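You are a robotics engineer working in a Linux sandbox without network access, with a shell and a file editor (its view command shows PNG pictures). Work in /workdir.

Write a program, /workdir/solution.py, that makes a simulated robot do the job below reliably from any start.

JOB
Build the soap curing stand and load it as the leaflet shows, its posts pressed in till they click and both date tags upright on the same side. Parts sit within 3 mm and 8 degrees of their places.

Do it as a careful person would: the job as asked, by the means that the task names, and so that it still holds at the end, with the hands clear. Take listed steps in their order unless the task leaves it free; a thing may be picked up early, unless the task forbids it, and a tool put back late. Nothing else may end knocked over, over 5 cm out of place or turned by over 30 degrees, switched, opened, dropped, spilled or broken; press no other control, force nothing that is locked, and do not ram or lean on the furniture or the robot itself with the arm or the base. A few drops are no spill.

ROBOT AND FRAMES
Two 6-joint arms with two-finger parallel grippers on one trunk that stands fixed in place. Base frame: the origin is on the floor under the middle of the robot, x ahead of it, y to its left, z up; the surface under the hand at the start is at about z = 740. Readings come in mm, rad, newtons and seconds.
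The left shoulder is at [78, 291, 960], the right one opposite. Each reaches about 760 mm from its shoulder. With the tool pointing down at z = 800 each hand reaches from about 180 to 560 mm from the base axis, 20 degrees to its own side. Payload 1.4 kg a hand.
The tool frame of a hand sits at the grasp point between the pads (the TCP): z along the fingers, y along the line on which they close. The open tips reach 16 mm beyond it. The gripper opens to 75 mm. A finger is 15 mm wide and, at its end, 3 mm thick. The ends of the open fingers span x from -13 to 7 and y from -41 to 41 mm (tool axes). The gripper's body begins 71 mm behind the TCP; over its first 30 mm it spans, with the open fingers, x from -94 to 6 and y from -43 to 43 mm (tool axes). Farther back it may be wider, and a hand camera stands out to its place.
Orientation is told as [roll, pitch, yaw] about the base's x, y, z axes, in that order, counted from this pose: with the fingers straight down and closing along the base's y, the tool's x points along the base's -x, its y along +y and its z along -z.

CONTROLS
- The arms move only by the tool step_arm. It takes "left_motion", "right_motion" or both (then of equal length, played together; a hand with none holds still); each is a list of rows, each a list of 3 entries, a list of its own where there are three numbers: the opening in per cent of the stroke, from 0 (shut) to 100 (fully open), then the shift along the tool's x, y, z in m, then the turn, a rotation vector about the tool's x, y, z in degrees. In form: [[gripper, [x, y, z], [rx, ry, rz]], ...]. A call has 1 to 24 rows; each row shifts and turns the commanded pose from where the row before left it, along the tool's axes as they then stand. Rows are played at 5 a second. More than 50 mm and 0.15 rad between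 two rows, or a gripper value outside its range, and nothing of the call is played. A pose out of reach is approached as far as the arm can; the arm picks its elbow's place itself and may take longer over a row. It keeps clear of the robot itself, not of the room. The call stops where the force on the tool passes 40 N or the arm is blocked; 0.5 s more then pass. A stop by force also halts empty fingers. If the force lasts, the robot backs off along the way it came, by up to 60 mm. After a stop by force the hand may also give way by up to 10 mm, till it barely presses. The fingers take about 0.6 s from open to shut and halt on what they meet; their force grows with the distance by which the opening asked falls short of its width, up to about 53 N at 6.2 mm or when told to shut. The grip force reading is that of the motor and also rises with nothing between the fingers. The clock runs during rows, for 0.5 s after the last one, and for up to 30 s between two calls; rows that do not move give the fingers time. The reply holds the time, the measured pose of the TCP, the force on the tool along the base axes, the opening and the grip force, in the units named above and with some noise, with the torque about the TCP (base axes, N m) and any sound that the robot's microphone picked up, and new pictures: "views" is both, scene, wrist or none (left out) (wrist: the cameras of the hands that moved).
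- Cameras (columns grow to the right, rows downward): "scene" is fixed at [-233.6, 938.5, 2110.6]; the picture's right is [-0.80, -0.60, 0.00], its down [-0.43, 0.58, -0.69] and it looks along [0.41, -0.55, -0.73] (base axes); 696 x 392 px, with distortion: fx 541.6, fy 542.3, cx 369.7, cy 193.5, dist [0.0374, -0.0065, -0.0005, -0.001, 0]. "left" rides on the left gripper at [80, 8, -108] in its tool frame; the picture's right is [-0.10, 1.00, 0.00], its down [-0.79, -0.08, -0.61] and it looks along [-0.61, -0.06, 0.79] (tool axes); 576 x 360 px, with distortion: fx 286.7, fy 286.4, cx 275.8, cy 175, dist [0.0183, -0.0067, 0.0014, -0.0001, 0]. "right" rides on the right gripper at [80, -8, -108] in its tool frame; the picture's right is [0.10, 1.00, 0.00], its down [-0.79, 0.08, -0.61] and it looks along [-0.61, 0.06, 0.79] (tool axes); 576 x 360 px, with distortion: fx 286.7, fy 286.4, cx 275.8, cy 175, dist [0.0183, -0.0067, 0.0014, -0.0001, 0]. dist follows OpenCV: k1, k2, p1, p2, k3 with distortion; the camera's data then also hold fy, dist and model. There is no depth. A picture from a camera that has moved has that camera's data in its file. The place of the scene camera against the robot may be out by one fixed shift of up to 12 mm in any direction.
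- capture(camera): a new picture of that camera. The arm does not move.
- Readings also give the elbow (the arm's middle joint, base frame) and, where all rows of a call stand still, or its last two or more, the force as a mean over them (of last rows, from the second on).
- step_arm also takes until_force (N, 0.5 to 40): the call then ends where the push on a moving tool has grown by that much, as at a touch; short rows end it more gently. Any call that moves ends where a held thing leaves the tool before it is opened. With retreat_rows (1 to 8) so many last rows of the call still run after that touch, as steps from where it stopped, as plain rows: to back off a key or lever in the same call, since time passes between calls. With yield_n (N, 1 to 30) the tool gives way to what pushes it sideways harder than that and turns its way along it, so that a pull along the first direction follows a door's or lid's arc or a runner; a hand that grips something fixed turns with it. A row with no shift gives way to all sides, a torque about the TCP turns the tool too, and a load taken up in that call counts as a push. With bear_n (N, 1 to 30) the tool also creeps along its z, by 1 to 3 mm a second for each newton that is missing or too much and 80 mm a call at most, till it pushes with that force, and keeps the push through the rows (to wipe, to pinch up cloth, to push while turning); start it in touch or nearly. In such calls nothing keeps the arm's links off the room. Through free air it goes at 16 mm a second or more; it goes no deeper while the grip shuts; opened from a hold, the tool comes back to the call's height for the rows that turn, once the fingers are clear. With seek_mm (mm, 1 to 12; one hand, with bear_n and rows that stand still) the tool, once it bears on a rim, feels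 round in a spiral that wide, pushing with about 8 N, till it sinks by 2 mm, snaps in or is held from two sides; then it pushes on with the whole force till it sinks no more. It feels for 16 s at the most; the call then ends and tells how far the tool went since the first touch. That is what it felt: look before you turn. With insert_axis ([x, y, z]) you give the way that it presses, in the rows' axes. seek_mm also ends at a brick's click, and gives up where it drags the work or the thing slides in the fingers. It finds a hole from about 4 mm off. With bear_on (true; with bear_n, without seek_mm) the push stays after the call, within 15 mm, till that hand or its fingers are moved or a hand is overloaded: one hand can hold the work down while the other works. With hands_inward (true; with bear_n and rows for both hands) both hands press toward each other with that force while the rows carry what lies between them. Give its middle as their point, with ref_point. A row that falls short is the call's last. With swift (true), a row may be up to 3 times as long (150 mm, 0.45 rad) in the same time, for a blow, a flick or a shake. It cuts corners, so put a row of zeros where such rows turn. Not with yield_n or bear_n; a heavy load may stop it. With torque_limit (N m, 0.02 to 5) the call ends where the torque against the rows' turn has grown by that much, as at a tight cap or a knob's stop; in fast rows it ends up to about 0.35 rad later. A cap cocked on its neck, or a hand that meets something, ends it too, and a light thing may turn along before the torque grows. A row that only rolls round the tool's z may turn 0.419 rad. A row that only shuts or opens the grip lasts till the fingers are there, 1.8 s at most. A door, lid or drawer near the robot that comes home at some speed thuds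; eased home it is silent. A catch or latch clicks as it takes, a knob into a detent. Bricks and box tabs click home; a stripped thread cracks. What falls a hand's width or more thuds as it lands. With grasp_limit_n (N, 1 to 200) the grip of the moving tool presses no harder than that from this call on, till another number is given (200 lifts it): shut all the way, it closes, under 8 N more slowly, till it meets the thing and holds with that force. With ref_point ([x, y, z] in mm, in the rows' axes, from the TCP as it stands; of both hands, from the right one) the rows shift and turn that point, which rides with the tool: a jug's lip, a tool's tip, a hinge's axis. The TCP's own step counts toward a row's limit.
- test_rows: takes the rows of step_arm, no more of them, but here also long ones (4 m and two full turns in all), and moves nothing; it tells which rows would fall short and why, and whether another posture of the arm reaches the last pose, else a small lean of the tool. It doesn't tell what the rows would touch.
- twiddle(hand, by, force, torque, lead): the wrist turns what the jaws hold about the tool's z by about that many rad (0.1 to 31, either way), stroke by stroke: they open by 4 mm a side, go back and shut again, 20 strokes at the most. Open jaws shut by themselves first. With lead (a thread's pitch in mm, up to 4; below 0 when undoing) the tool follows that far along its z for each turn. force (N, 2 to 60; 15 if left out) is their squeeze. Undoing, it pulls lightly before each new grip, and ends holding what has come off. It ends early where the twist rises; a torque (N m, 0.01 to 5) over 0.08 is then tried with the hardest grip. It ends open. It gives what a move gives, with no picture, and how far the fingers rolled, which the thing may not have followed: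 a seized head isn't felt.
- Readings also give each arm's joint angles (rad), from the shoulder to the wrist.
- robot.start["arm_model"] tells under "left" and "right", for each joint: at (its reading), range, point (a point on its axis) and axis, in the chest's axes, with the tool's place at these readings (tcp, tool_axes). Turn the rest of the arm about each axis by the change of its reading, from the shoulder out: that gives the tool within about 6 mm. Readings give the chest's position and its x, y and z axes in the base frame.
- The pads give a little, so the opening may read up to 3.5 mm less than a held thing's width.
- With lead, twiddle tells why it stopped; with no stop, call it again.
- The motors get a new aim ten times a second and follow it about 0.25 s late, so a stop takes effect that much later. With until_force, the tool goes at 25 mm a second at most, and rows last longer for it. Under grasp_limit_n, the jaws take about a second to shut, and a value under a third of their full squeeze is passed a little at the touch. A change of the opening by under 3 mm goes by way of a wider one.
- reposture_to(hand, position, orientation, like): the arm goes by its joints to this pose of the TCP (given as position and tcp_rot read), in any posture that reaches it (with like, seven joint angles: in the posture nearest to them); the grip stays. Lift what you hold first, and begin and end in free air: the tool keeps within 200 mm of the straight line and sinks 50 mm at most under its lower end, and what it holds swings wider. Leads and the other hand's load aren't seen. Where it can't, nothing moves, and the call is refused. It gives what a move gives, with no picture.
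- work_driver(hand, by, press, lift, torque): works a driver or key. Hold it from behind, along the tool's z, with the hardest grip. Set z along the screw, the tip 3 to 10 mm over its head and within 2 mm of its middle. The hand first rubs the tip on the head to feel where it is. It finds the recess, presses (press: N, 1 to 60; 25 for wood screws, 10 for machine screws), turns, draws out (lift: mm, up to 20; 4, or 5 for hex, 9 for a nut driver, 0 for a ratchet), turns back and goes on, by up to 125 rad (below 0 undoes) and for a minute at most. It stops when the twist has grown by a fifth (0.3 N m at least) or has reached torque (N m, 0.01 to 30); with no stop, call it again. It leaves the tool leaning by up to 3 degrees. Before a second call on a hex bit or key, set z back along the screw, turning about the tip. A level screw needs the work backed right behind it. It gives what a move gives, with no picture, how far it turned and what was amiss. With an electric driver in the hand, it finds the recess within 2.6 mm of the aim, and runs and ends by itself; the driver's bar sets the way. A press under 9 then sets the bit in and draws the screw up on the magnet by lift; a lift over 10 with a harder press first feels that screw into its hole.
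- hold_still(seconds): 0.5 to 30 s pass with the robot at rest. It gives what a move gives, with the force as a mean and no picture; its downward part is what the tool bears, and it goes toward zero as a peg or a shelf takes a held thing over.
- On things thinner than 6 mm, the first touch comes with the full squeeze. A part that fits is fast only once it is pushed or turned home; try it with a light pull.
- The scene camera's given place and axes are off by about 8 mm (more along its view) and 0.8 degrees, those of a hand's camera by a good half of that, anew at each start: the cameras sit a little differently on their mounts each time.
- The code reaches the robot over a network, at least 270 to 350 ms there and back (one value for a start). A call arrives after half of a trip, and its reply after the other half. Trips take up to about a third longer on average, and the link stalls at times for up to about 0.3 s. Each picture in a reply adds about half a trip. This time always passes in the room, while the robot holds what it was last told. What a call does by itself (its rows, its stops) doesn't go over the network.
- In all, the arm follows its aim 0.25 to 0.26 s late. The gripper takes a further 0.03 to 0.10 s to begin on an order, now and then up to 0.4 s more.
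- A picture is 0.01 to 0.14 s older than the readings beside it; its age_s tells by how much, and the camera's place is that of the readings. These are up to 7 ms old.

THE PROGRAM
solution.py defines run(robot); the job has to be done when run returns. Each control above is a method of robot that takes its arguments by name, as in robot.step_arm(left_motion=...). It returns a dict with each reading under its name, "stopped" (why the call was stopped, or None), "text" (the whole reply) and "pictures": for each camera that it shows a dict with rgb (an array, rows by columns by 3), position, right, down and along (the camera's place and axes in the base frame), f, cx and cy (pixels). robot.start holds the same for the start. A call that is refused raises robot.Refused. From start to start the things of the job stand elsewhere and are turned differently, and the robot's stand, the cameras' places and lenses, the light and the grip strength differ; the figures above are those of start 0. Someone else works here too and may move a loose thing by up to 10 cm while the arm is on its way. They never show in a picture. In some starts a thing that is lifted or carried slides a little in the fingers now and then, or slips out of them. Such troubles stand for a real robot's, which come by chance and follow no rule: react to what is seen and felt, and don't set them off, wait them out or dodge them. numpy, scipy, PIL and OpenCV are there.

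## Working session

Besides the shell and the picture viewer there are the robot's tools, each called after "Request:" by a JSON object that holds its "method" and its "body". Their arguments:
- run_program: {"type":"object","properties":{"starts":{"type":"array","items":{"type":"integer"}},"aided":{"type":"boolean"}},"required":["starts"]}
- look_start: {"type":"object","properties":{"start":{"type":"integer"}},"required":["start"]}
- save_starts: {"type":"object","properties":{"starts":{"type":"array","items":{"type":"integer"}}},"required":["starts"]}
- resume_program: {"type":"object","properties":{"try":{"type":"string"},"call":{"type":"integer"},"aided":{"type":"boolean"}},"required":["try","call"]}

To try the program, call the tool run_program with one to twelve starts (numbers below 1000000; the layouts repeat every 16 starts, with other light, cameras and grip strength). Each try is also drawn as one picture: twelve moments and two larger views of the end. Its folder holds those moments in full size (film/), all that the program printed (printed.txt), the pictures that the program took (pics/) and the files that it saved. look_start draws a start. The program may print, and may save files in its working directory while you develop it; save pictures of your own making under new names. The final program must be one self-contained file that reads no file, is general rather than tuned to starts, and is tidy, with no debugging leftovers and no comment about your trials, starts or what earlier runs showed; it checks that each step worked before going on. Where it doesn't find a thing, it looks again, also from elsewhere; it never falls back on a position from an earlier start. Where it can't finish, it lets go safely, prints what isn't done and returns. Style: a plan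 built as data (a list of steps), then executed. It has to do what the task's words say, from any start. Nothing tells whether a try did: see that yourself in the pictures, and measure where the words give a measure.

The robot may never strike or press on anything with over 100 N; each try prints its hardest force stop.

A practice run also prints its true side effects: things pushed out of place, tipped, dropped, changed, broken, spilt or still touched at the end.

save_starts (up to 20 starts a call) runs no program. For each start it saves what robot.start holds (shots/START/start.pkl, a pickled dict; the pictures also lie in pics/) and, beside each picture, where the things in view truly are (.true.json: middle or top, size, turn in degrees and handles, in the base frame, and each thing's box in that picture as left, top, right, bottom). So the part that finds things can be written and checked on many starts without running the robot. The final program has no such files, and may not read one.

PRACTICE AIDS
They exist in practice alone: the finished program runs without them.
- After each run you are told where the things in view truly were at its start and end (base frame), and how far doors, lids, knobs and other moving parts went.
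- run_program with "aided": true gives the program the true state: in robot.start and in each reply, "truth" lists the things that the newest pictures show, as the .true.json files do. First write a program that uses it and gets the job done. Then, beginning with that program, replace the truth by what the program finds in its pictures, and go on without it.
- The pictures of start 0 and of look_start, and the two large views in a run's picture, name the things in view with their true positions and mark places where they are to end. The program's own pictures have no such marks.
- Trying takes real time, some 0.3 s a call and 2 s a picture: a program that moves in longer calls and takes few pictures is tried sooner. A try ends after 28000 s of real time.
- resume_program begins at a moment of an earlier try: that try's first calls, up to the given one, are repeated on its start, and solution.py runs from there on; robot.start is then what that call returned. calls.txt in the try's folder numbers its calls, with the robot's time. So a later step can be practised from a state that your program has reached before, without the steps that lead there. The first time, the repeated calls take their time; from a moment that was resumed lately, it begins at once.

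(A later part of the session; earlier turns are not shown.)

```bash
cd /workdir; cat src/25_shapes.py src/30_picture.py
```

```text
# -------------------------------------------------------------------------------- shapes
# An edge sample is a row of a point, the normals of its two faces and a kind.

OUTLINE, RIM, CREASE = 0, 1, 2
Shape = namedtuple("Shape", "edges boxes rounding")
TABLE_Z, MAT_Z = 740.0, 746.0
POCKETS_Y = (121.1, 78.6, 36.05, -36.05, -78.6, -121.1)
HOLES = {"back left": (34, 162.1), "back right": (34, -162.1),
         "front left": (-34, 162.1), "front right": (-34, -162.1)}
SLOT_X, POCKET_DEPTH, SLOT_DEPTH = -36.1, 12.0, 12.0
TRAY_TOP = {"base": 30.0, "deck": 20.0}
PLATE_TOP = {"base": 18.0, "deck": 8.0}
SOAP_HALF, TAG_HALF = np.array([35.0, 11.0, 25.0]), np.array([1.5, 20.0, 20.0])
POST_BODY, POST_PEG = 82.0, 12.0
# The deck's handle without its ends, which a finger may brush.
HANDLE_HALF = np.array([20.0, 5.0, 19.0])
CORNERS = np.array(list(itertools.product((-1, 1), repeat=3)))


def edge(start, end, face, other, kind, spacing, least=1):
    start, end = np.array(start, float), np.array(end, float)
    length = norm(end - start)
    count = max(least, int(length / spacing))
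    margin = min(1.0 / length, 0.5)
    along = margin + (np.arange(count) + 0.5) / count * (1 - 2 * margin)
    return np.c_[start + (end - start) * along[:, None], np.tile(np.r_[face, other, kind], (count, 1))]


def box_edges(centre, half, spacing):
    found = []
    for k, a, b in itertools.product(range(3), (-1, 1), (-1, 1)):
        along, face, other = np.eye(3)[k], a * np.eye(3)[k - 1], b * np.eye(3)[k - 2]
        middle = centre + (face + other) * half
        found.append(edge(middle - along * half, middle + along * half, face, other, OUTLINE, spacing,
                          least=12 if along @ half > 9 else 3))
    return np.vstack(found)


def recess_edges(centre, half, spacing):
    return np.vstack([edge(centre + (out - along) * half, centre + (out + along) * half, Z, -out, RIM, spacing)
                      for out, along in ((X, Y), (-X, Y), (Y, X), (-Y, X))])


def spokes(count):
    angle = np.arange(count) * 2 * np.pi / count
    return np.c_[np.cos(angle), np.sin(angle), np.zeros(count)]


def tray_shape(name):
    plate, top = PLATE_TOP[name], TRAY_TOP[name]
    boxes = [(plate / 2 * Z, np.array([50, 178, plate / 2])), (top / 2 * Z, np.array([46, 141, top / 2]))]
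    edges = [box_edges(centre, half, 8) for centre, half in boxes]
    edges += [recess_edges(np.array([0, y, top]), np.array([36.3, 12.3, 0]), 5.5) for y in POCKETS_Y]
    edges.append(recess_edges(np.array([SLOT_X, 0, top]), np.array([2.1, 21, 0]), 4))
    for x, y in HOLES.values():
        out = spokes(20)
        edges.append(np.c_[[x, y, plate] + out * (6.0 if name == "deck" else 5.4),
                           np.tile(Z, (20, 1)), -out, np.full(20, RIM)])
    if name == "deck":
        boxes.append((39 * Z, HANDLE_HALF))
    return Shape(np.vstack(edges), boxes, 0.0)


def block_shape(half, rounding, spacing):
    return Shape(box_edges(np.zeros(3), half - rounding, spacing), [(np.zeros(3), half)], rounding)


def post_shape():
    """A post about its middle: chamfered peg below, pointed peg above."""
    end = POST_BODY / 2
    parts = [[(0, -end - POST_PEG), (3.6, -end - POST_PEG), (5, -end - POST_PEG + 2), (5, -end)],
             [(0, -end), (9, -end), (9, end), (0, end)],
             [(5, end), (5, end + 7), (2.8, end + POST_PEG), (0, end + POST_PEG)]]
    edges = []
    for part, out in itertools.product(parts, spokes(16)):
        sides = [carry(turn(Z, half), out) for half in (-11.25, 11.25)]
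        before = None
        for (r0, z0), (r1, z1) in zip(part, part[1:]):
            face, *facets = (unit(radial * (z1 - z0) - Z * (r1 - r0)) for radial in [out] + sides)
            if z1 > z0:
                edges.append(edge(out * r0 + Z * z0, out * r1 + Z * z1, *facets, OUTLINE, 4 if r0 > 8 else 1.6))
            if before is not None:
                edges.append(np.r_[out * r0 + Z * z0, before, face, OUTLINE][None])
            before = face
    boxes = [(np.zeros(3), np.array([7.0, 8.5, end])), (np.zeros(3), np.array([2.0, 2.5, end + POST_PEG]))]
    return Shape(np.vstack(edges), boxes, 0.0)


SHAPES = {"base": tray_shape("base"), "deck": tray_shape("deck"), "post": post_shape(),
          "soap": block_shape(SOAP_HALF, 1.2, 4.5), "tag": block_shape(TAG_HALF, 0.3, 2.5)}


def finger_points(opening):
    """Points on the outlines of both fingers, in the tool frame."""
    points = []
    for z, thickness in ((16, 2.5), (6, 3.5), (-4, 5), (-15, 6.7), (-27, 12), (-40, 18), (-53, 24), (-71, 24)):
        far = -7 - (16 - z)
        for x in np.linspace(7.5, far, 2 + int((16 - z) / 17)):
            points += [(x, side * (opening / 2 + out), z) for side in (-1, 1) for out in (0, thickness)]
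    return np.array(points)


class Thing:
    """A part of the job: its kind (a key of SHAPES), colour and last known pose.

    vouched tells that it was doubted, but several pictures have just shown it in its place.
    """

    def __init__(self, kind, colour, pose, gripped=False):
        self.kind, self.colour, self.pose, self.gripped = kind, colour, pose, gripped
        self.shape = SHAPES[kind]
        self.seat, self.failures, self.vouched = None, [], False

    @property
    def position(self):
        return self.pose[:3, 3]

    @property
    def name(self):
        return f"{self.colour} {self.kind}" if self.kind in ("soap", "tag") else self.kind

    def covers(self, points, margin):
        """Which points lie above or below the thing, or within a margin of it."""
        corners = np.vstack([centre + half * CORNERS for centre, half in self.shape.boxes])
        middle, size, yaw = cv2.minAreaRect(carry(self.pose, corners)[:, :2].astype(np.float32))
        local = (points[..., :2] - middle) @ turn(Z, yaw)[:2, :2]
        return np.all(abs(local) < np.array(size) / 2 + margin, -1)


# ------------------------------------------------------------------------------ pictures

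# Logs of red over green and of green over blue. Charcoal is a grey darker than what is round it.
COLOURS = {"grey": (0.04, 0.12), "charcoal": (0.17, 0.2), "clay": (-0.13, 0.35), "rose": (0.36, 0.03),
           "honey": (0.27, 1.05), "blue": (-0.25, -0.15), "orange": (0.36, 0.7), "wood": (0.27, 0.42),
           "brown": (0.42, 0.4)}
UNSEEN, GREY, CHARCOAL = -1, 0, 1


def unlike(logs, colour):
    """How far the logs of colours are from a named colour, which pales in bright light."""
    red, green, blue = np.moveaxis(logs, -1, 0)
    strength = 1 - 0.7 * (green - 4.95).clip(0)
    return np.hypot(red - green - strength * COLOURS[colour][0], 0.7 * (green - blue - strength * COLOURS[colour][1]))


def camera_pose(shot):
    left, _, right = np.linalg.svd(np.array([shot["right"], shot["down"], shot["along"]]).T)
    pose = shift(shot["position"])
    pose[:3, :3] = left @ right
    return pose


class Picture:
    """A picture of a hand camera, with the pose that it was taken from."""

    def __init__(self, shot, arm):
        self.arm, self.width = arm, arm.width
        self.joints = arm.chain.solve(camera_pose(shot) @ inverse(arm.mount))[0]
        self.rgb = cv2.GaussianBlur(np.asarray(shot["rgb"], np.uint8), (0, 0), 0.6)
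        self.focal = np.array([shot["f"], shot.get("fy", shot["f"])])
        self.centre = np.array([shot["cx"], shot["cy"]])
        self.dist = np.array(shot.get("dist", np.zeros(5)), float)
        self.size = np.array(self.rgb.shape[1::-1])
        self.update()

    def update(self):
        """Works out the camera's pose, and which pixels the hand covers."""
        self.tool = self.arm.true(self.joints)
        self.pose = self.tool @ self.arm.eye
        self.hand = np.zeros(self.rgb.shape[:2], np.uint8)
        fingers = finger_points(self.width + 0.01)
        body = np.array(list(itertools.product((7, -94), (-46, 46), (-66, -100))), float)
        for part in (fingers[fingers[:, 1] > 0], fingers[fingers[:, 1] < 0], body):
            pixels = self.project(carry(self.tool, part))
            cv2.fillConvexPoly(self.hand, cv2.convexHull(pixels.round().astype(np.int32)), 1)
        self.hand = cv2.dilate(self.hand, np.ones((9, 9), np.uint8))

    def local(self, points):
        return (points - self.pose[:3, 3]) @ self.pose[:3, :3]

    def project(self, points):
        local = self.local(points)
        x, y = np.moveaxis(local[..., :2] / np.maximum(local[..., 2:], 1), -1, 0).clip(-4, 4)
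        k1, k2, p1, p2 = self.dist[:4]
        r2 = np.minimum(x * x + y * y, 2)
        radial = 1 + k1 * r2 + k2 * r2 * r2
        return self.centre + self.focal * np.stack([x * radial + 2 * p1 * x * y + p2 * (r2 + 2 * x * x),
                                                    y * radial + p1 * (r2 + 2 * y * y) + 2 * p2 * x * y], -1)

    def sees(self, points, pixels):
        """Which points lie in the picture and not behind the hand."""
        inside = np.all((pixels > 2) & (pixels < self.size - 3), -1) & (self.local(points)[..., 2] > 20)
        whole = np.where(inside[..., None], pixels, 0).round().astype(int)
        in_tool = (points - self.tool[:3, 3]) @ self.tool[:3, :3]
        between = (abs(in_tool[..., 1]) < self.width / 2 + 2) & (self.width > 14) & (in_tool[..., 2] > -60)
        return inside & ((self.hand[whole[..., 1], whole[..., 0]] == 0) | (in_tool[..., 0] > 9) | between)

    def colours(self, pixels):
        """The colours at a two-dimensional array of pixels."""
        pixels = pixels.astype(np.float32)
        return cv2.remap(self.rgb, pixels[..., 0], pixels[..., 1], cv2.INTER_LINEAR,
                         borderMode=cv2.BORDER_REPLICATE).astype(np.float32)

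    def named(self):
        """The number of the nearest named colour of each pixel."""
        logs = np.log(self.rgb.astype(np.float32) + 6)
        distances = [unlike(logs, colour) for colour in COLOURS]
        distances[CHARCOAL] += (logs[..., 1] > 4.8)
        named = np.argmin(distances, 0).astype(np.int8)
        around = cv2.morphologyEx(logs[..., 1], cv2.MORPH_CLOSE, np.ones((91, 91), np.uint8))
        dark = (around - logs[..., 1] > 0.42) & (logs[..., 1] < 4.65)
        return np.where(named <= CHARCOAL, dark, named)

    def labels(self, points):
        """The number of the named colour at each point, or UNSEEN."""
        pixels = self.project(points)
        seen = self.sees(points, pixels)
        columns, rows = pixels[seen].round().astype(int).T
        found = np.full(seen.shape, UNSEEN, np.int8)
        found[seen] = self.named[rows, columns]
        return found


def hidden(eye, points, boxes, inset=0.3):
    """Which points have one of the boxes between them and the eye."""
    found = np.zeros(len(points), bool)
    way = eye - points + 1e-9
    for centre, half in boxes:
        low, high = (centre - half + inset - points) / way, (centre + half - inset - points) / way
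        enter, leave = np.minimum(low, high).max(1), np.maximum(low, high).min(1)
        found |= (leave > np.maximum(enter, 0)) & (enter < 1)
    return found


def behind(picture, points, things):
    """Which points the picture can't show for one of the things."""
    found = np.zeros(len(points), bool)
    for thing in things:
        back = inverse(thing.pose)
        found |= hidden(carry(back, picture.pose[:3, 3]), carry(back, points), thing.shape.boxes)
    return found


def visible_edges(picture, thing, pose, others=()):
    """Points on the edges that the picture shows of a thing, their outward normals and kinds.

    A gripped thing is near enough to show its creases. A gripped post's top is in the hand's shade.
    """
    edges, boxes, rounding = thing.shape
    if thing.kind == "post":
        pose = pose @ turn(Z, heading(carry(inverse(pose), picture.pose[:3, 3])))
    eye = carry(inverse(pose), picture.pose[:3, 3])
    way = eye - edges[:, :3]
    front, back = (way * edges[:, 3:6]).sum(1) > 0, (way * edges[:, 6:9]).sum(1) > 0
    crease = front & back & (thing.gripped and thing.kind == "soap")
    shaded = (edges[:, 2] > POST_BODY / 2) & (thing.gripped and thing.kind == "post")
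    keep = np.where(edges[:, 9] == RIM, front, front != back) & ~shaded | crease
    edges, kinds = edges[keep], np.where(crease, CREASE, edges[:, 9])[keep]
    points = edges[:, :3]
    normals = unit(np.cross(np.cross(edges[:, 3:6], edges[:, 6:9]), points - eye))
    outward = edges[:, 6:9] + edges[:, 3:6] * (kinds != RIM)[:, None]
    normals *= np.sign((normals * outward).sum(1))[:, None]
    points = points + rounding * np.where((kinds == CREASE)[:, None], unit(outward), normals)
    keep = np.ones(len(points), bool)
    if len(boxes) > 1:
        keep = ~hidden(eye, points, boxes) & ((kinds == RIM) | ~hidden(2 * points - eye, points, boxes))
    points, normals, kinds = carry(pose, points[keep]), normals[keep] @ pose[:3, :3].T, kinds[keep]
    keep = picture.sees(points, picture.project(points)) & ~behind(picture, points, others)
    return points[keep], normals[keep], kinds[keep]


def edge_strength(rgb, thing, kinds):
    """How much the colours along lines across a thing's edges look like leaving it, at each step."""
    logs = np.log(rgb + 6)
    if thing.kind in TRAY_TOP:
        like = logs[..., 0] - logs[..., 2] * (kinds == OUTLINE)[:, None]
        return 0.95 * (like[:, 2:-6] - like[:, 6:-2])
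    away, light = unlike(logs, thing.colour), logs[..., 1]
    own = (2.5 - away[:, :-8] / 0.12).clip(0, 1)
    if thing.colour == "charcoal":
        away, own = away + 0.7 * light, own * ((4.8 - light[:, :-8]) / 0.2).clip(0, 1)
    rise = np.sqrt((away[:, 6:-2] - away[:, 2:-6]).clip(0) * (away[:, 8:] - away[:, :-8]).clip(0))
    shading = (abs(light[:, 2:-6] - light[:, 6:-2]) - 0.03).clip(0, 0.2)
    if thing.gripped:
        change = np.sqrt(norm(logs[:, 6:-2] - logs[:, 2:-6]) * norm(logs[:, 8:] - logs[:, :-8]))
        rise = np.maximum(rise, np.where(kinds == CREASE, 0.9, 0.5)[:, None] * change - 0.01)
    return own * (rise + shading * (0.5 if thing.kind == "post" else 0.2))


def match_edges(picture, thing, pixels, across, kinds, reach):
    """How far outward each edge lies from where it is expected (pixels), and how clear it is."""
    steps = np.arange(-reach - 2, reach + 2.01, 0.5)
    line = pixels[:, None] + across[:, None] * steps[:, None]
    along = across[:, None, ::-1] * [1.3, -1.3]
    rgb = sum(picture.colours(line + k * along) for k in (-1, 0, 1)) / 3
    drop = edge_strength(rgb, thing, kinds)
    slope = norm(rgb[:, 4:-2] - rgb[:, 2:-4])
    peak = (slope[:, 1:-1] >= slope[:, :-2]) & (slope[:, 1:-1] > slope[:, 2:])
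    worth = peak * np.sqrt(drop.clip(0, 0.5)) * np.exp(-0.8 * (steps[4:-4] / reach) ** 2)
    best, rows = worth.argmax(1), np.arange(len(pixels))
    before, top, after = (slope[rows, best + k] for k in range(3))
    offset = steps[best + 4] + 0.25 * (before - after) / np.minimum(before - 2 * top + after, -1e-6)
    clear = np.clip((drop[rows, best] - 0.02) / 0.1, 0, 1) * (worth.max(1) > 0)
    return offset.clip(-reach, reach), clear


Fit = namedtuple("Fit", "pose support samples information")


def moved(pose, step):
    """A pose shifted and turned about its own origin, both along the base frame's axes."""
    return shift(pose[:3, 3] + step[:3]) @ twist(np.r_[0, 0, 0, step[3:]]) @ shift(-pose[:3, 3]) @ pose


def step_between(start, end):
    return np.r_[end[:3, 3] - start[:3, 3], cv2.Rodrigues(end[:3, :3] @ start[:3, :3].T)[0].ravel()]


def spread(along, degrees, axes=np.eye(3)):
    """The information matrix of a pose known to so many mm and degrees along the given axes."""
    sigma = np.r_[np.broadcast_to(along, 3), np.radians(np.broadcast_to(degrees, 3))]
    both = np.kron(np.eye(2), axes)
    return both @ np.diag(sigma ** -2.0) @ both.T


def fit_edges(pictures, thing, start, prior, reaches, others=(), expected=None):
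    """Moves the thing's model from start onto its edges in the pictures.

    prior holds it to the expected pose. Each of several pictures may be off by a pixel or
    two. support counts the edge samples that agree in the end.
    """
    pose, expected, size = start, start if expected is None else expected, 6 + 2 * len(pictures)
    stiffness, slips = np.eye(size) * (0.5 if len(pictures) > 1 else 1e6), np.zeros(size - 6)
    stiffness[:6, :6] = prior
    for reach in reaches:
        rows, offsets, weights = [np.zeros((0, size))], [[]], [[]]
        for k, picture in enumerate(pictures):
            points, normals, kinds = visible_edges(picture, thing, pose, others)
            if len(points):
                across, own = (normals @ picture.pose[:3, :3])[:, :2], slice(2 * k, 2 * k + 2)
                scale = picture.focal[0] / picture.local(points)[:, 2] / norm(across)
                row = np.zeros((len(points), size))
                row[:, :6] = np.c_[normals, np.cross(points - pose[:3, 3], normals)] * scale[:, None]
                row[:, 6:][:, own] = unit(across)
                offset, clear = match_edges(picture, thing, picture.project(points) + slips[own], unit(across),
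                                            kinds, reach)
                rows.append(row)
                offsets.append(offset)
                weights.append(clear)
        rows, offsets, weights = np.vstack(rows), np.concatenate(offsets), np.concatenate(weights)
        astray, step = np.r_[step_between(expected, pose), slips], np.zeros(size)
        for k in range(4):
            weighted = rows.T * (0.3 * weights / (1 + ((offsets - rows @ step) * (2 + k) / reach) ** 2))
            step = np.linalg.solve(weighted @ rows + stiffness, weighted @ offsets - stiffness @ astray)
        pose, slips = moved(pose, step[:6]), slips + step[6:]
    agreed = weights * np.exp(-0.5 * ((offsets - rows @ step) / max(0.6, 0.25 * reach)) ** 2)
    return Fit(pose, agreed.sum(), len(agreed), (weighted @ rows)[:6, :6])


def share(fit):
    return fit.support / max(fit.samples, 12)


def merit(fit):
    return fit.support * share(fit)


def filling(pictures, thing, others):
    """Which part of a thing, as far as the pictures show it, has its colour."""
    centre, half = thing.shape.boxes[0]
    points = carry(thing.pose, centre + half * np.array(list(itertools.product((-0.7, -0.25, 0.25, 0.7), repeat=3))))
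    alike = []
    for picture in pictures:
        pixels = picture.project(points)
        logs = np.log(picture.colours(pixels[None])[0] + 6)
        like = (unlike(logs, thing.colour) < 0.24) & (logs[:, 1] < (4.8 if thing.colour == "charcoal" else 9))
        alike += like[picture.sees(points, pixels) & ~behind(picture, points, others)].tolist()
    return np.mean(alike) if alike else 0.0
```

```bash
cd /workdir; cat src/40_trays.py src/45_search.py src/50_room.py
```

```text
# ----------------------------------------------------- the trays, and calibration by them

def floor_plan(corner, size, cell, height):
    """A level grid of points; rows run along x and columns along y."""
    xs, ys = (corner[k] + cell * np.arange(int(size[k] / cell)) for k in (0, 1))
    return np.stack(np.meshgrid(xs, ys, [height], indexing="ij"), -1)[:, :, 0]


def patch(half, yaw, cell, size):
    """A turned rectangle as a filter kernel for such a grid."""
    points = floor_plan((-size * cell, -size * cell), [(2 * size + 1.5) * cell] * 2, cell, 0)
    local = abs(points @ turn(Z, yaw)[:3, :2])
    return np.clip((np.array(half[:2]) - local) / cell + 0.5, 0, 1).prod(-1).astype(np.float32)


def spot_trays(picture):
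    """Finds base and deck as long wooden patches and fits them. The darker one is the base."""
    cell = 5.0
    grid = floor_plan((200, -650), (560, 1100), cell, MAT_Z + 20)
    pixels = picture.project(grid)
    rgb, seen = picture.colours(pixels) + 10, picture.sees(grid, pixels).astype(np.float32)
    warmth = np.log(rgb[..., 0] / rgb[..., 2])
    wooden = np.tanh((warmth - np.percentile(warmth[seen > 0], 20) - 0.35) * 6).astype(np.float32) * seen
    yaws, scores = np.arange(-24, 25, 4), []
    for yaw in yaws:
        inner, outer = patch((46, 172), yaw, cell, 44), patch((76, 210), yaw, cell, 44)
        ring = outer - patch((60, 190), yaw, cell, 44)
        scores.append(cv2.filter2D(wooden, -1, inner / inner.sum() - ring / ring.sum(), borderType=0))
    best, best_yaw, found = np.max(scores, 0), np.argmax(scores, 0), []
    for _ in range(4):
        cell_at = np.unravel_index(best.argmax(), best.shape)
        guess = level(np.r_[grid[cell_at][:2], MAT_Z], yaws[best_yaw[cell_at]])
        inside = np.all(abs(carry(inverse(guess), grid)[..., :2]) < (45, 170), -1) & (seen > 0)
        best[np.all(abs(carry(inverse(guess), grid)[..., :2]) < (80, 200), -1)] = -9
        for kind, colour in (("base", "brown"), ("deck", "wood")):
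            thing = Thing(kind, colour, guess)
            fit = max((fit_edges([picture], thing, guess @ shift((x, y, 0)), spread(30, 5), (12, 9, 6, 4, 3, 2))
                       for x in (-7, 7) for y in (-24, -8, 8, 24)), key=lambda fit: fit.support)
            thing.pose = fit.pose
            if share(fit) > 0.55 and fit.support > 120 and inside.any():
                found.append((thing, fit.support, np.median(rgb[inside][:, 1])))
    pairs = [(base, deck) for base, deck in itertools.permutations(found, 2)
             if (base[0].kind, deck[0].kind) == ("base", "deck") and base[2] < 0.8 * deck[2]]
    if not pairs:
        return None
    base, deck = max(pairs, key=lambda pair: pair[0][1] + pair[1][1])
    return base[0], deck[0]


def sight_trays(picture, trays):
    """Fits the trays in a picture whose camera may point several degrees off."""
    logs = np.log(picture.rgb.astype(np.float32) + 10)
    maps = []
    for channel in (logs[..., 0] - logs[..., 2], logs[..., 0]):
        right, down = (cv2.Sobel(channel, -1, k, 1 - k) / 4 for k in (1, 0))
        for cos, sin, _ in spokes(12).tolist():
            fall = (-(right * cos + down * sin) - abs(right * sin - down * cos) - 0.02).clip(0, 0.12)
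            maps.append(cv2.GaussianBlur(cv2.dilate(fall, np.ones((5, 5))), (0, 0), 1.5)[::2, ::2])
    maps = np.pad(np.array(maps), ((0, 0), (60, 60), (60, 60)))
    samples = [visible_edges(picture, tray, tray.pose) for tray in trays]
    points, normals, kinds = (np.concatenate(part)[::3] for part in zip(*samples))
    camera, steps, tried = picture.pose, np.arange(-4, 5, 1), []
    for right, down, roll in itertools.product(range(-48, 49, 16), range(-48, 49, 16), range(-6, 7, 2)):
        picture.pose = camera @ twist(np.r_[0, 0, 0, np.array([down, right]) / picture.focal, np.radians(roll)])
        across = normals @ picture.pose[:3, :3]
        layer = (np.round(np.arctan2(across[:, 1], across[:, 0]) * 6 / np.pi) % 12 + 12 * kinds).astype(int)
        at = (picture.project(points) / 2).round().clip(-50, picture.size // 2 + 50).astype(int) + 60
        votes = maps[layer[:, None, None], at[:, 1, None, None] + steps[:, None], at[:, 0, None, None] + steps].sum(0)
        row, column = np.unravel_index(votes.argmax(), votes.shape)
        rest = np.array([steps[row], -steps[column]]) * 2 / picture.focal
        tried.append((votes.max(), picture.pose @ twist(np.r_[0, 0, 0, rest, 0])))
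    picture.pose = camera
    starts = [camera @ inverse(pose) for _, pose in sorted(tried, key=lambda trial: -trial[0])[:4]]
    return [max((fit_edges([picture], tray, start @ tray.pose, spread(15, 2), (10, 7, 5, 3, 2, 2))
                 for start in starts), key=lambda fit: fit.support) for tray in trays]


FINGERTIP = np.array([7.5, 0.0, 12.7])


def find_fingertip(pictures):
    """Where the camera sees the shut fingers' tip: their outline is in all its pictures."""
    edges = 0
    for picture in pictures:
        logs = np.log(picture.rgb.astype(np.float32) + 10)
        edges += np.minimum(np.hypot(norm(cv2.Sobel(logs, -1, 1, 0)), norm(cv2.Sobel(logs, -1, 0, 1))), 3)
    flank = [(0, side * (2.2 + 0.152 * back), -back) for back in range(2, 23) for side in (-1, 1)]
    outline = FINGERTIP + np.array(flank + [(0, y, 0) for y in np.linspace(-1, 1, 9)])
    pixels = picture.project(carry(picture.tool, np.vstack([outline, outline * (1, 0, 1) - 3 * Z, FINGERTIP])))
    offset = np.zeros(2)
    for step, count, calm in ((1.0, 24, 1), (0.1, 15, 0)):
        tries = offset + step * np.array(list(itertools.product(range(-count, count + 1), repeat=2)))
        at = (pixels[None, :-1] + tries[:, None]).astype(np.float32)
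        on, within = np.split(cv2.remap(edges, at[..., 0], at[..., 1], cv2.INTER_CUBIC), 2, axis=1)
        offset = tries[(on.sum(1) - calm * within.sum(1)).argmax()]
    return (pixels[-1] + offset - picture.centre) / picture.focal


Sighting = namedtuple("Sighting", "picture tray in_camera weight")
ERROR_SIGMA = np.r_[np.radians([0.3, 0.3, 0.3, 4, 4, 4]), 30, 30, 30, 5, 5, 5, np.radians([0.5] * 3)]


def sighting(picture, tray, fit):
    """A tray's pose as one camera saw it, weighted in the tray's own axes."""
    axes = np.kron(np.eye(2), fit.pose[:3, :3])
    variance = inverse(axes.T @ fit.information @ axes + spread(50, 10)) + inverse(spread(0.6, 0.15))
    return Sighting(picture, tray, inverse(picture.pose) @ fit.pose, np.linalg.cholesky(inverse(variance)).T)


def calibrate(arms, trays, sightings):
    """Fits the arms' errors and the trays' places so that all sightings agree."""
    def apply(values):
        for k, arm in enumerate(arms):
            arm.error = values[15 * k:15 * k + 15]
        for tray, (x, y, yaw) in zip(trays, values[30:].reshape(-1, 3)):
            tray.pose = level((x, y, MAT_Z), yaw)

    def misfit(seen):
        arm = seen.picture.arm
        return seen.weight @ difference(seen.tray.pose, arm.true(seen.picture.joints) @ arm.eye @ seen.in_camera)

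    def belief(arm):
        """The errors are small, and nearly cancel at the TCP in front of the shoulder."""
        ahead = hand_pose(arm.chain.shoulder + (340, 0, -60))
        astray = arm.true(arm.chain.solve(ahead)[0])[:3, 3] - ahead[:3, 3]
        tip = carry(inverse(arm.eye), FINGERTIP)
        tip_astray = [] if arm.fingertip is None else (tip[:2] / tip[2] - arm.fingertip) / (0.002, 0.004)
        return np.r_[arm.error / ERROR_SIGMA, astray / (1.5, 3, 1.5), tip_astray]

    def residuals(values):
        apply(values)
        return np.concatenate([misfit(seen) for seen in sightings] + [belief(arm) for arm in arms])

    values = np.r_[arms[0].error, arms[1].error,
                   np.ravel([(*tray.position[:2], heading(tray.pose[:3, 0])) for tray in trays])]
    probes = np.diag(np.r_[ERROR_SIGMA, ERROR_SIGMA, np.ones(3 * len(trays))] * 1e-3)
    for k in range(6):
        now = residuals(values)
        if k % 3 == 0:
            slopes = np.array([residuals(values + probe) - now for probe in probes]).T
        weights = np.ones(len(now))
        sizes = norm(now[:6 * len(sightings)].reshape(-1, 6))
        weights[:6 * len(sightings)] = np.repeat(1 / (1 + (sizes / max(4, 2 * np.median(sizes))) ** 2), 6)
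        values = values - probes @ np.linalg.solve(slopes.T * weights @ slopes, slopes.T * weights @ now)
    apply(values)
    return np.array([norm(misfit(seen)) for seen in sightings])


def face_slot(tray, pictures):
    """Turns the tray's frame round if the pictures show its slot on the other side."""
    darkness = []
    for side in (1, -1):
        lines = np.array([[(side * (SLOT_X + x), y, TRAY_TOP[tray.kind]) for y in range(-16, 17, 4)]
                          for x in (-6, -1, 0, 1, 6)], float)
        ratios = []
        for picture in pictures:
            points = carry(tray.pose, lines)
            pixels = picture.project(points)
            if picture.sees(points, pixels).all():
                light = np.median(picture.colours(pixels)[..., 0], 1) + 5
                ratios.append(light[1:4].min() / light[[0, 4]].min())
        darkness.append(np.median(ratios) if ratios else 0.9)
    if darkness[1] < darkness[0]:
        tray.pose = tray.pose @ turn(Z, 180)
    return darkness


# ------------------------------------------------------------- the table and what is on it
# Lengths on the table count from the place that is meant for the base.

TABLE_X, TABLE_Y, MAT_X, MAT_Y = (-257, 282), 600, (-222, 62), 436
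SILL_Y, SILL_Z = 540, (215, 275)
LEAFLET_FOOT, LEAFLET_LEAN, LEAFLET_HALF = 82, 30, np.array([2.0, 210.0, 150.0])
PLATFORM = (shift((35, 0, 860)), (120, 428, 30))


def best_shift(pictures, borders, direction, shifts):
    """The shift at which pictures get darker across borders, each given as points and a step."""
    light = np.vstack([points - step for points, step in borders]) + shifts[:, None, None] * direction
    dark = np.vstack([points + step for points, step in borders]) + shifts[:, None, None] * direction
    total = np.zeros(len(shifts))
    for picture in pictures:
        pixels = picture.project(light), picture.project(dark)
        fall = np.log(picture.colours(pixels[0])[..., 2] + 6) - np.log(picture.colours(pixels[1])[..., 2] + 6)
        total += (fall.clip(-0.5, 0.5) * picture.sees(light, pixels[0]) * picture.sees(dark, pixels[1])).sum(1)
    return shifts[total.argmax()] * direction


class Table:
    """Where the table with its mat, the walls, the window sill and the leaflet are."""

    def __init__(self, pictures, base):
        def line(start, end):
            return self.origin + np.linspace(start, end, 20)

        self.origin = np.r_[base.position[:2], TABLE_Z]
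        shifts = np.arange(-160, 161, 2.0)
        self.origin += best_shift(pictures, [(line((x, -450, 0), (x, 450, 0)), 4 * np.sign(x) * X)
                                             for x in TABLE_X], X, shifts)
        self.origin += best_shift(pictures, [(line((-200, y, z), (50, y, z)), 4 * side * Y) for y, z, side in
                                             ((-TABLE_Y, 0, -1), (-MAT_Y, 6, 1), (MAT_Y, 6, -1))], Y, shifts)
        board = shift(self.origin + LEAFLET_FOOT * X) @ turn(Y, LEAFLET_LEAN) @ shift(LEAFLET_HALF[2] * Z)
        sides = [(carry(board, np.linspace((0, side, 0), (0, side, 0.9), 20) * LEAFLET_HALF), 5 * side * Y)
                 for side in (-1, 1)]
        board = shift(best_shift(pictures, sides, Y, shifts)) @ board
        self.leaflet = (board @ shift(40 * X), LEAFLET_HALF + (40, 3, 3))
        self.holders = []
        self.fixtures = [self.block(TABLE_X, (-900, 2000), (-60, -5)), self.block(MAT_X, (-MAT_Y, MAT_Y), (-50, 1)),
                         self.leaflet,
                         self.block((TABLE_X[1], 600), (-900, 2000), (0, 900)),
                         self.block((-900, 600), (-900, -TABLE_Y), (0, 900)),
                         self.block((-900, 600), (-900, -SILL_Y), SILL_Z),
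                         self.block(TABLE_X, (TABLE_Y + 30, 2000), (0, 80)),
                         PLATFORM]

    def block(self, *ranges):
        ranges = np.array(ranges, float)
        return shift(self.origin + ranges.mean(1)), np.diff(ranges)[:, 0] / 2

    def inside(self, points, xs, half_width):
        """How far points lie inside a rectangle on the table."""
        x, y = np.moveaxis((points - self.origin)[..., :2], -1, 0)
        return np.minimum(np.minimum(x - xs[0], xs[1] - x), half_width - abs(y))

    def ground(self, points):
        return np.where(self.inside(points, MAT_X, MAT_Y) > 0, MAT_Z, TABLE_Z)


# The ways in which a thing can rest: its turn, the height of its middle and the yaws that differ.
STANCES = {"soap": [(np.eye(4), 25, 180), (turn(X, 90), 11, 180), (turn(Y, 90), 35, 180)],
           "tag": [(np.eye(4), 20, 180), (turn(Y, 90), 1.5, 90)],
           "post": [(np.eye(4), 56, 1), (turn(Y, 90), 9, 360)],
           "base": [(np.eye(4), 0, 180)], "deck": [(np.eye(4), 0, 180)]}
# The ways in which it can lean on something after a fall.
LEANING = {"soap": [(turn(X, 30), 27, 360), (turn(X, 60), 22, 360), (turn(Y, 30), 39, 360), (turn(Y, 60), 42, 360)],
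           "tag": [(turn(Y, 30), 18, 360), (turn(Y, 60), 11, 360)],
           "post": [(turn(Y, tilt), 5 + 50 * abs(np.cos(np.radians(tilt))), 360) for tilt in (25, 50, 70, 110, 130, 155)]}
# The share of its edges by which a thing is surely known.
SURE = {"soap": 0.52, "tag": 0.44, "post": 0.42, "base": 0.4, "deck": 0.45}
CELL, POST_PITCH = np.array([5.0, 5.0, 10.0]), 52.0


class Search:
    """Finds things by the colours that several pictures agree on in a grid of space."""

    def __init__(self, pictures, table, centre, radius, top=850):
        self.pictures, self.table = pictures, table
        low = np.maximum(centre[:2] - radius, table.origin[:2] + (TABLE_X[0], -TABLE_Y))
        high = np.minimum(centre[:2] + radius, table.origin[:2] + (TABLE_X[1], TABLE_Y - 20))
        self.grid = np.moveaxis(np.mgrid[low[0]:high[0]:CELL[0], low[1]:high[1]:CELL[1],
                                         TABLE_Z + 6:top:CELL[2]], 0, -1).astype(np.float32)
        self.votes = np.zeros((len(COLOURS),) + self.grid.shape[:3], np.float32)
        for picture in pictures:
            labels = picture.labels(self.grid)
            weight = np.minimum(1, (380 / norm(self.grid - picture.pose[:3, 3])) ** 3)
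            for number, votes in enumerate(self.votes):
                votes += weight * (labels == number)

    def occupancy(self, colour, others):
        """How surely each cell outside the known things is filled with a colour."""
        own, grey = self.votes[list(COLOURS).index(colour)], self.votes[GREY]
        if colour == "wood":
            own = own + 0.7 * self.votes[list(COLOURS).index("orange")]
        filled = own / (own + 2 * grey + 0.4 * (self.votes.sum(0) - own - grey) + 0.2)
        some = filled > 0.05
        known = Obstacles(others, [self.table.leaflet] + self.table.holders)
        filled[some] *= known.gaps(self.grid[some], far=6.0) > 4
        return filled

    def guesses(self, filled, boxes, stances):
        """For each stance and yaw of a shape: its pose, its height, and the best score and layer by place."""
        corners = np.array(list(itertools.product((-1, 0, 1), repeat=3)))
        inner = [centre + corners * np.maximum(half - 5, 0) for centre, half in boxes]
        outer = np.vstack([(points + corners * 14)[abs(corners).sum(1) % 3 > 0] for points in inner])
        reach = norm(outer).max()
        pad = np.ceil(reach / CELL).astype(int)
        padded = np.pad(filled, np.c_[pad, pad])

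        def mean(points):
            cells = np.unique((points / CELL).round().astype(int), axis=0) + pad
            return sum(padded[x:, y:, z:][tuple(slice(n) for n in filled.shape)] for x, y, z in cells) / len(cells)

        for stance, height, yaws in stances:
            lift = self.grid[..., 2] - self.table.ground(self.grid) - height
            unlikely = np.clip((abs(lift) - 5) / 40, 0, 0.25) + 9 * (lift < -6)
            for yaw in range(0, yaws, 5 if reach > 80 else 15):
                pose = turn(Z, yaw) @ stance
                around = carry(pose, outer)
                score = mean(carry(pose, np.vstack(inner))) - 0.7 * mean(around[around[:, 2] > -height]) - unlikely
                yield pose, height, score.max(2), score.argmax(2)

    def find_posts(self, others):
        """The four posts that stand in a row, and the bar that holds them."""
        places = POST_PITCH * np.array([-1.5, -0.5, 0.5, 1.5])[:, None] * Y
        boxes = [(place, SHAPES["post"].boxes[0][1]) for place in places]
        pose, height, score, _ = max(self.guesses(self.occupancy("wood", others), boxes, [(np.eye(4), 56, 180)]),
                                     key=lambda guess: guess[2].max())
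        middle = self.grid[np.unravel_index(score.argmax(), score.shape)][0].astype(float)
        pose = shift(np.r_[middle[:2], MAT_Z + height]) @ pose
        posts = [Thing("post", "wood", shift(place)) for place in carry(pose, places)]
        for post in posts + posts:
            post.pose = refit(self.pictures, post, spread((4, 4, 0.5), 0.3), (7, 5, 3, 2), others + posts).pose
        row = posts[-1].position - posts[0].position
        bar = level(np.mean([post.position for post in posts], 0) - (height - 7) * Z, heading(row))
        return (posts, (bar, np.array([112.0, 20.0, 7.0]))) if score.max() > 0.3 else ([], None)

    def is_likely(self, thing, fit, others, fallen):
        """Whether the edges and the colour of a find agree with the pictures, and there is room for it."""
        core = carry(thing.pose, CORNERS * thing.shape.boxes[0][1] / 2)
        gaps = [Obstacles([other]).gaps(core).min() + 3 * (other.kind in TRAY_TOP) for other in others]
        if min(gaps + [Obstacles([], [PLATFORM]).gaps(core).min()]) < 0 or fit.samples < 60:
            return False
        if fallen and thing.kind in LEANING:
            return share(fit) > SURE[thing.kind] and filling(self.pictures, thing, others) > SURE[thing.kind] + 0.1
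        return share(fit) > 0.3

    def best_of(self, thing, starts, prior, others):
        """Moves a thing to the best of the fits from several starting poses, and returns that."""
        fits = []
        for thing.pose in starts:
            fits.append(refit(self.pictures, thing, prior, (9, 6, 4, 3, 2), others))
        for _ in range(2):
            thing.pose = max(fits, key=merit).pose
            fits.append(refit(self.pictures, thing, prior, (6, 4, 3, 2), others))
        thing.pose = max(fits, key=merit).pose
        return max(fits, key=merit)

    def find(self, kind, colour, count, others, fallen, hints=()):
        """Up to count things of a kind and colour that are not among the others.

        hints are lists of poses to try before those that the colours point to.
        """
        stances, prior = STANCES[kind][:1 if kind == "tag" else None], spread((12, 12, 3), (5, 5, 20))
        if fallen and kind in LEANING:
            stances, prior = STANCES[kind] + LEANING[kind], spread((12, 12, 6), (12, 12, 20))
        guesses = self.guesses(self.occupancy(colour, others), SHAPES[kind].boxes[:1], stances)
        poses, heights, scores, layers = (np.array(part) for part in zip(*guesses))
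        floor, found = self.grid[:, :, 0], []

        def peaks():
            for _ in range(count + 3):
                if scores.max() > 0.12:
                    distance = norm(floor - floor[np.unravel_index(scores.max(0).argmax(), floor.shape[:2])])
                    local = np.where(distance < 25, scores, -9).reshape(len(poses), -1)
                    scores[:, distance < 18] = -9
                    yield [start(k, local[k].argmax()) for k in np.argsort(-local.max(1))[:30 if fallen else 8]]

        def start(k, number):
            cell = np.unravel_index(number, floor.shape[:2])
            position = self.grid[cell][layers[k][cell]].astype(float)
            resting = self.table.ground(position) + heights[k]
            return shift(np.r_[position[:2], resting if position[2] < resting + 9 else position[2]]) @ poses[k]

        for starts in itertools.chain(hints, peaks()):
            thing = Thing(kind, colour, None)
            fit = self.best_of(thing, starts, prior, others)
            if self.is_likely(thing, fit, others + [other for _, other in found], fallen):
                found.append((fit, thing))
                scores[:, thing.covers(floor, 12)] = -9
            if sum(share(fit) > 0.6 for fit, _ in found) >= count:
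                break
        return [thing for _, thing in sorted(found, key=lambda entry: -share(entry[0]))[:count]]


def refit(pictures, thing, prior, reaches, others):
    """Fits a thing from its last known pose, in the pictures that show it best."""
    def worth(picture):
        points = carry(thing.pose, thing.shape.edges[::7, :3])
        return picture.sees(points, picture.project(points)).mean() / norm(thing.position - picture.pose[:3, 3])

    near = [other for other in others if other is not thing and
            (other.kind in TRAY_TOP or norm(other.position - thing.position) < 160)]
    return fit_edges(sorted(pictures, key=worth)[-6:], thing, thing.pose, prior, reaches, near)
# ------------------------------------------------------------------------- keeping clear

def hand_balls(opening):
    """The hand as balls (x, y, z, radius) in the tool frame."""
    body = [(x, y, z, 13) for x in np.linspace(-83, -4, 5) for y in (-33, -11, 11, 33) for z in (-76, -96)]
    motor = [(-44, 0, -122, 42), (-44, 0, -160, 42)]
    camera = [(87, 0, -117, 22)] + [(x, 0, -112, 10) for x in (18, 36, 54)]
    fingers = finger_points(opening)
    return np.vstack([np.c_[fingers, np.zeros(len(fingers))], body, motor, camera])


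def surface_points(thing, spacing=14):
    """Points over the boxes of a thing, in its own frame."""
    points = []
    for centre, half in thing.shape.boxes:
        grid = np.array(list(itertools.product(*(np.linspace(-1, 1, 2 + int(2 * h / spacing)) for h in half))))
        points.append(centre + half * grid[abs(grid).max(1) == 1])
    return np.vstack(points)


class Obstacles:
    """Boxes to keep clear of, above the table."""

    def __init__(self, things, fixtures=()):
        self.things = things
        boxes = [(thing.pose @ shift(centre), half) for thing in things for centre, half in thing.shape.boxes]
        poses, halves = zip(*(boxes + list(fixtures)))
        self.poses, self.halves = np.array(poses), np.array(halves, float)
        self.extent = (abs(self.poses[:, :3, :3]) @ self.halves[..., None])[..., 0]

    def gaps(self, points, radii=0.0, far=40.0):
        """How far each ball stays from the nearest box, up to far."""
        gaps = np.full(points.shape[:-1], far)
        radii = np.broadcast_to(radii, gaps.shape)
        cloud, centres = points.reshape(-1, 3), self.poses[:, :3, 3]
        away = np.maximum(cloud.min(0, initial=1e9) - centres, centres - cloud.max(0, initial=-1e9)) - self.extent
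        some = away.max(1) < far + radii.max(initial=0)
        for pose, half, extent in zip(self.poses[some], self.halves[some], self.extent[some]):
            near = (abs(points - pose[:3, 3]) - extent).max(-1) < far + radii
            if near.any():
                beyond = abs((points[near] - pose[:3, 3]) @ pose[:3, :3]) - half
                gap = norm(np.maximum(beyond, 0)) + np.minimum(beyond.max(1), 0) - radii[near]
                gaps[near] = np.minimum(gaps[near], gap)
        return gaps

    def clearance(self, arm, joints, balls, far=12.0):
        """The smallest gap of the hand, wrist and forearm for each row of joint readings."""
        tools = arm.true(joints)
        points = balls[:, :3] @ np.swapaxes(tools[:, :3, :3], 1, 2) + tools[:, None, :3, 3]
        elbow, end, wrist = np.split(arm.chain.links(arm.true_joints(joints)), 3, axis=1)
        forearm = end + (elbow - end) * np.array([[0], [0.25], [0.5], [0.75], [1]])
        motor = wrist + 58 * unit(np.cross(wrist - end, np.cross(Z, wrist - arm.chain.shoulder)))
        radii = np.r_[balls[:, 3], [45] * 5, 38]
        return self.gaps(np.concatenate([points, forearm, motor], 1), radii, far).min(1)


def raised(arm, joints, height, pull):
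    """Joints that take the tool up to a height and nearer to the shoulder, as far as they can."""
    pose = arm.chain.forward(joints)
    inward = unit((arm.chain.shoulder - pose[:3, 3]) * (1, 1, 0))
    joints = arm.chain.solve(shift(max(0, height - pose[2, 3]) * Z + pull * inward) @ pose)[0]
    joints = joints + max(0, FOREARM_BEND + 0.45 - joints[2]) * np.array([0, -0.5, 1, -0.5, 0, 0])
    return np.clip(joints, JOINT_LOW + 0.07, JOINT_HIGH - 0.07)


def eased(arm, corners, pace):
    """Joint readings along the corners, in rows that start and end gently, and the way gone."""
    fine = np.vstack([np.linspace(a, b, 30) for a, b in zip(corners, corners[1:])])
    poses = arm.chain.forward(fine)
    turned = np.linalg.norm(np.diff(poses[:, :3, :3], axis=0), axis=(1, 2)) * 215
    gone = np.r_[0, np.cumsum(np.maximum(norm(np.diff(poses[:, :3, 3], axis=0)), turned))]
    marks = [0.0]
    while marks[-1] < gone[-1] or len(marks) == 1:
        marks.append(min(gone[-1], marks[-1] + min(pace, 12 + marks[-1], 6 + 0.5 * (gone[-1] - marks[-1]))))
    return np.stack([np.interp(marks, gone, column) for column in fine.T], 1), np.array(marks)


def route(arm, goal, obstacles, margin):
    """The lowest way to the goal joints that keeps the hand and its load clear of things."""
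    balls = hand_balls(max(arm.width, arm.opening))
    if arm.load:
        points = carry(arm.hold, surface_points(arm.load))
        balls = np.vstack([balls, np.c_[points, np.zeros(len(points))]])
    best = None
    for height, pull in ((0, 0), (880, 0), (920, 0), (960, 0), (960, 70), (1010, 0), (1010, 70), (1070, 100)):
        vias = [raised(arm, end, height, pull) for end in (arm.joints, goal)] if height else []
        way, gone = eased(arm, [arm.joints] + vias + [goal], 32 if arm.load else 40)
        gaps = obstacles.clearance(arm, np.vstack([way, (way[1:] + way[:-1]) / 2]), balls, margin + 2.0)
        gone = np.r_[gone, (gone[1:] + gone[:-1]) / 2]
        wanted = np.minimum(gaps[0] + 0.15 * gone, gaps[len(way) - 1] + 0.15 * (gone.max() - gone)) - 2
        lack = (np.minimum(wanted, margin) - gaps).max()
        if best is None or lack < best[0]:
            best = lack, way[1:], gaps.min() - min(gaps[0], gaps[len(way) - 1], 4)
        if lack <= 0:
            break
    if best[2] < -3:
        raise Trouble("no free way")
    return best[1]
```

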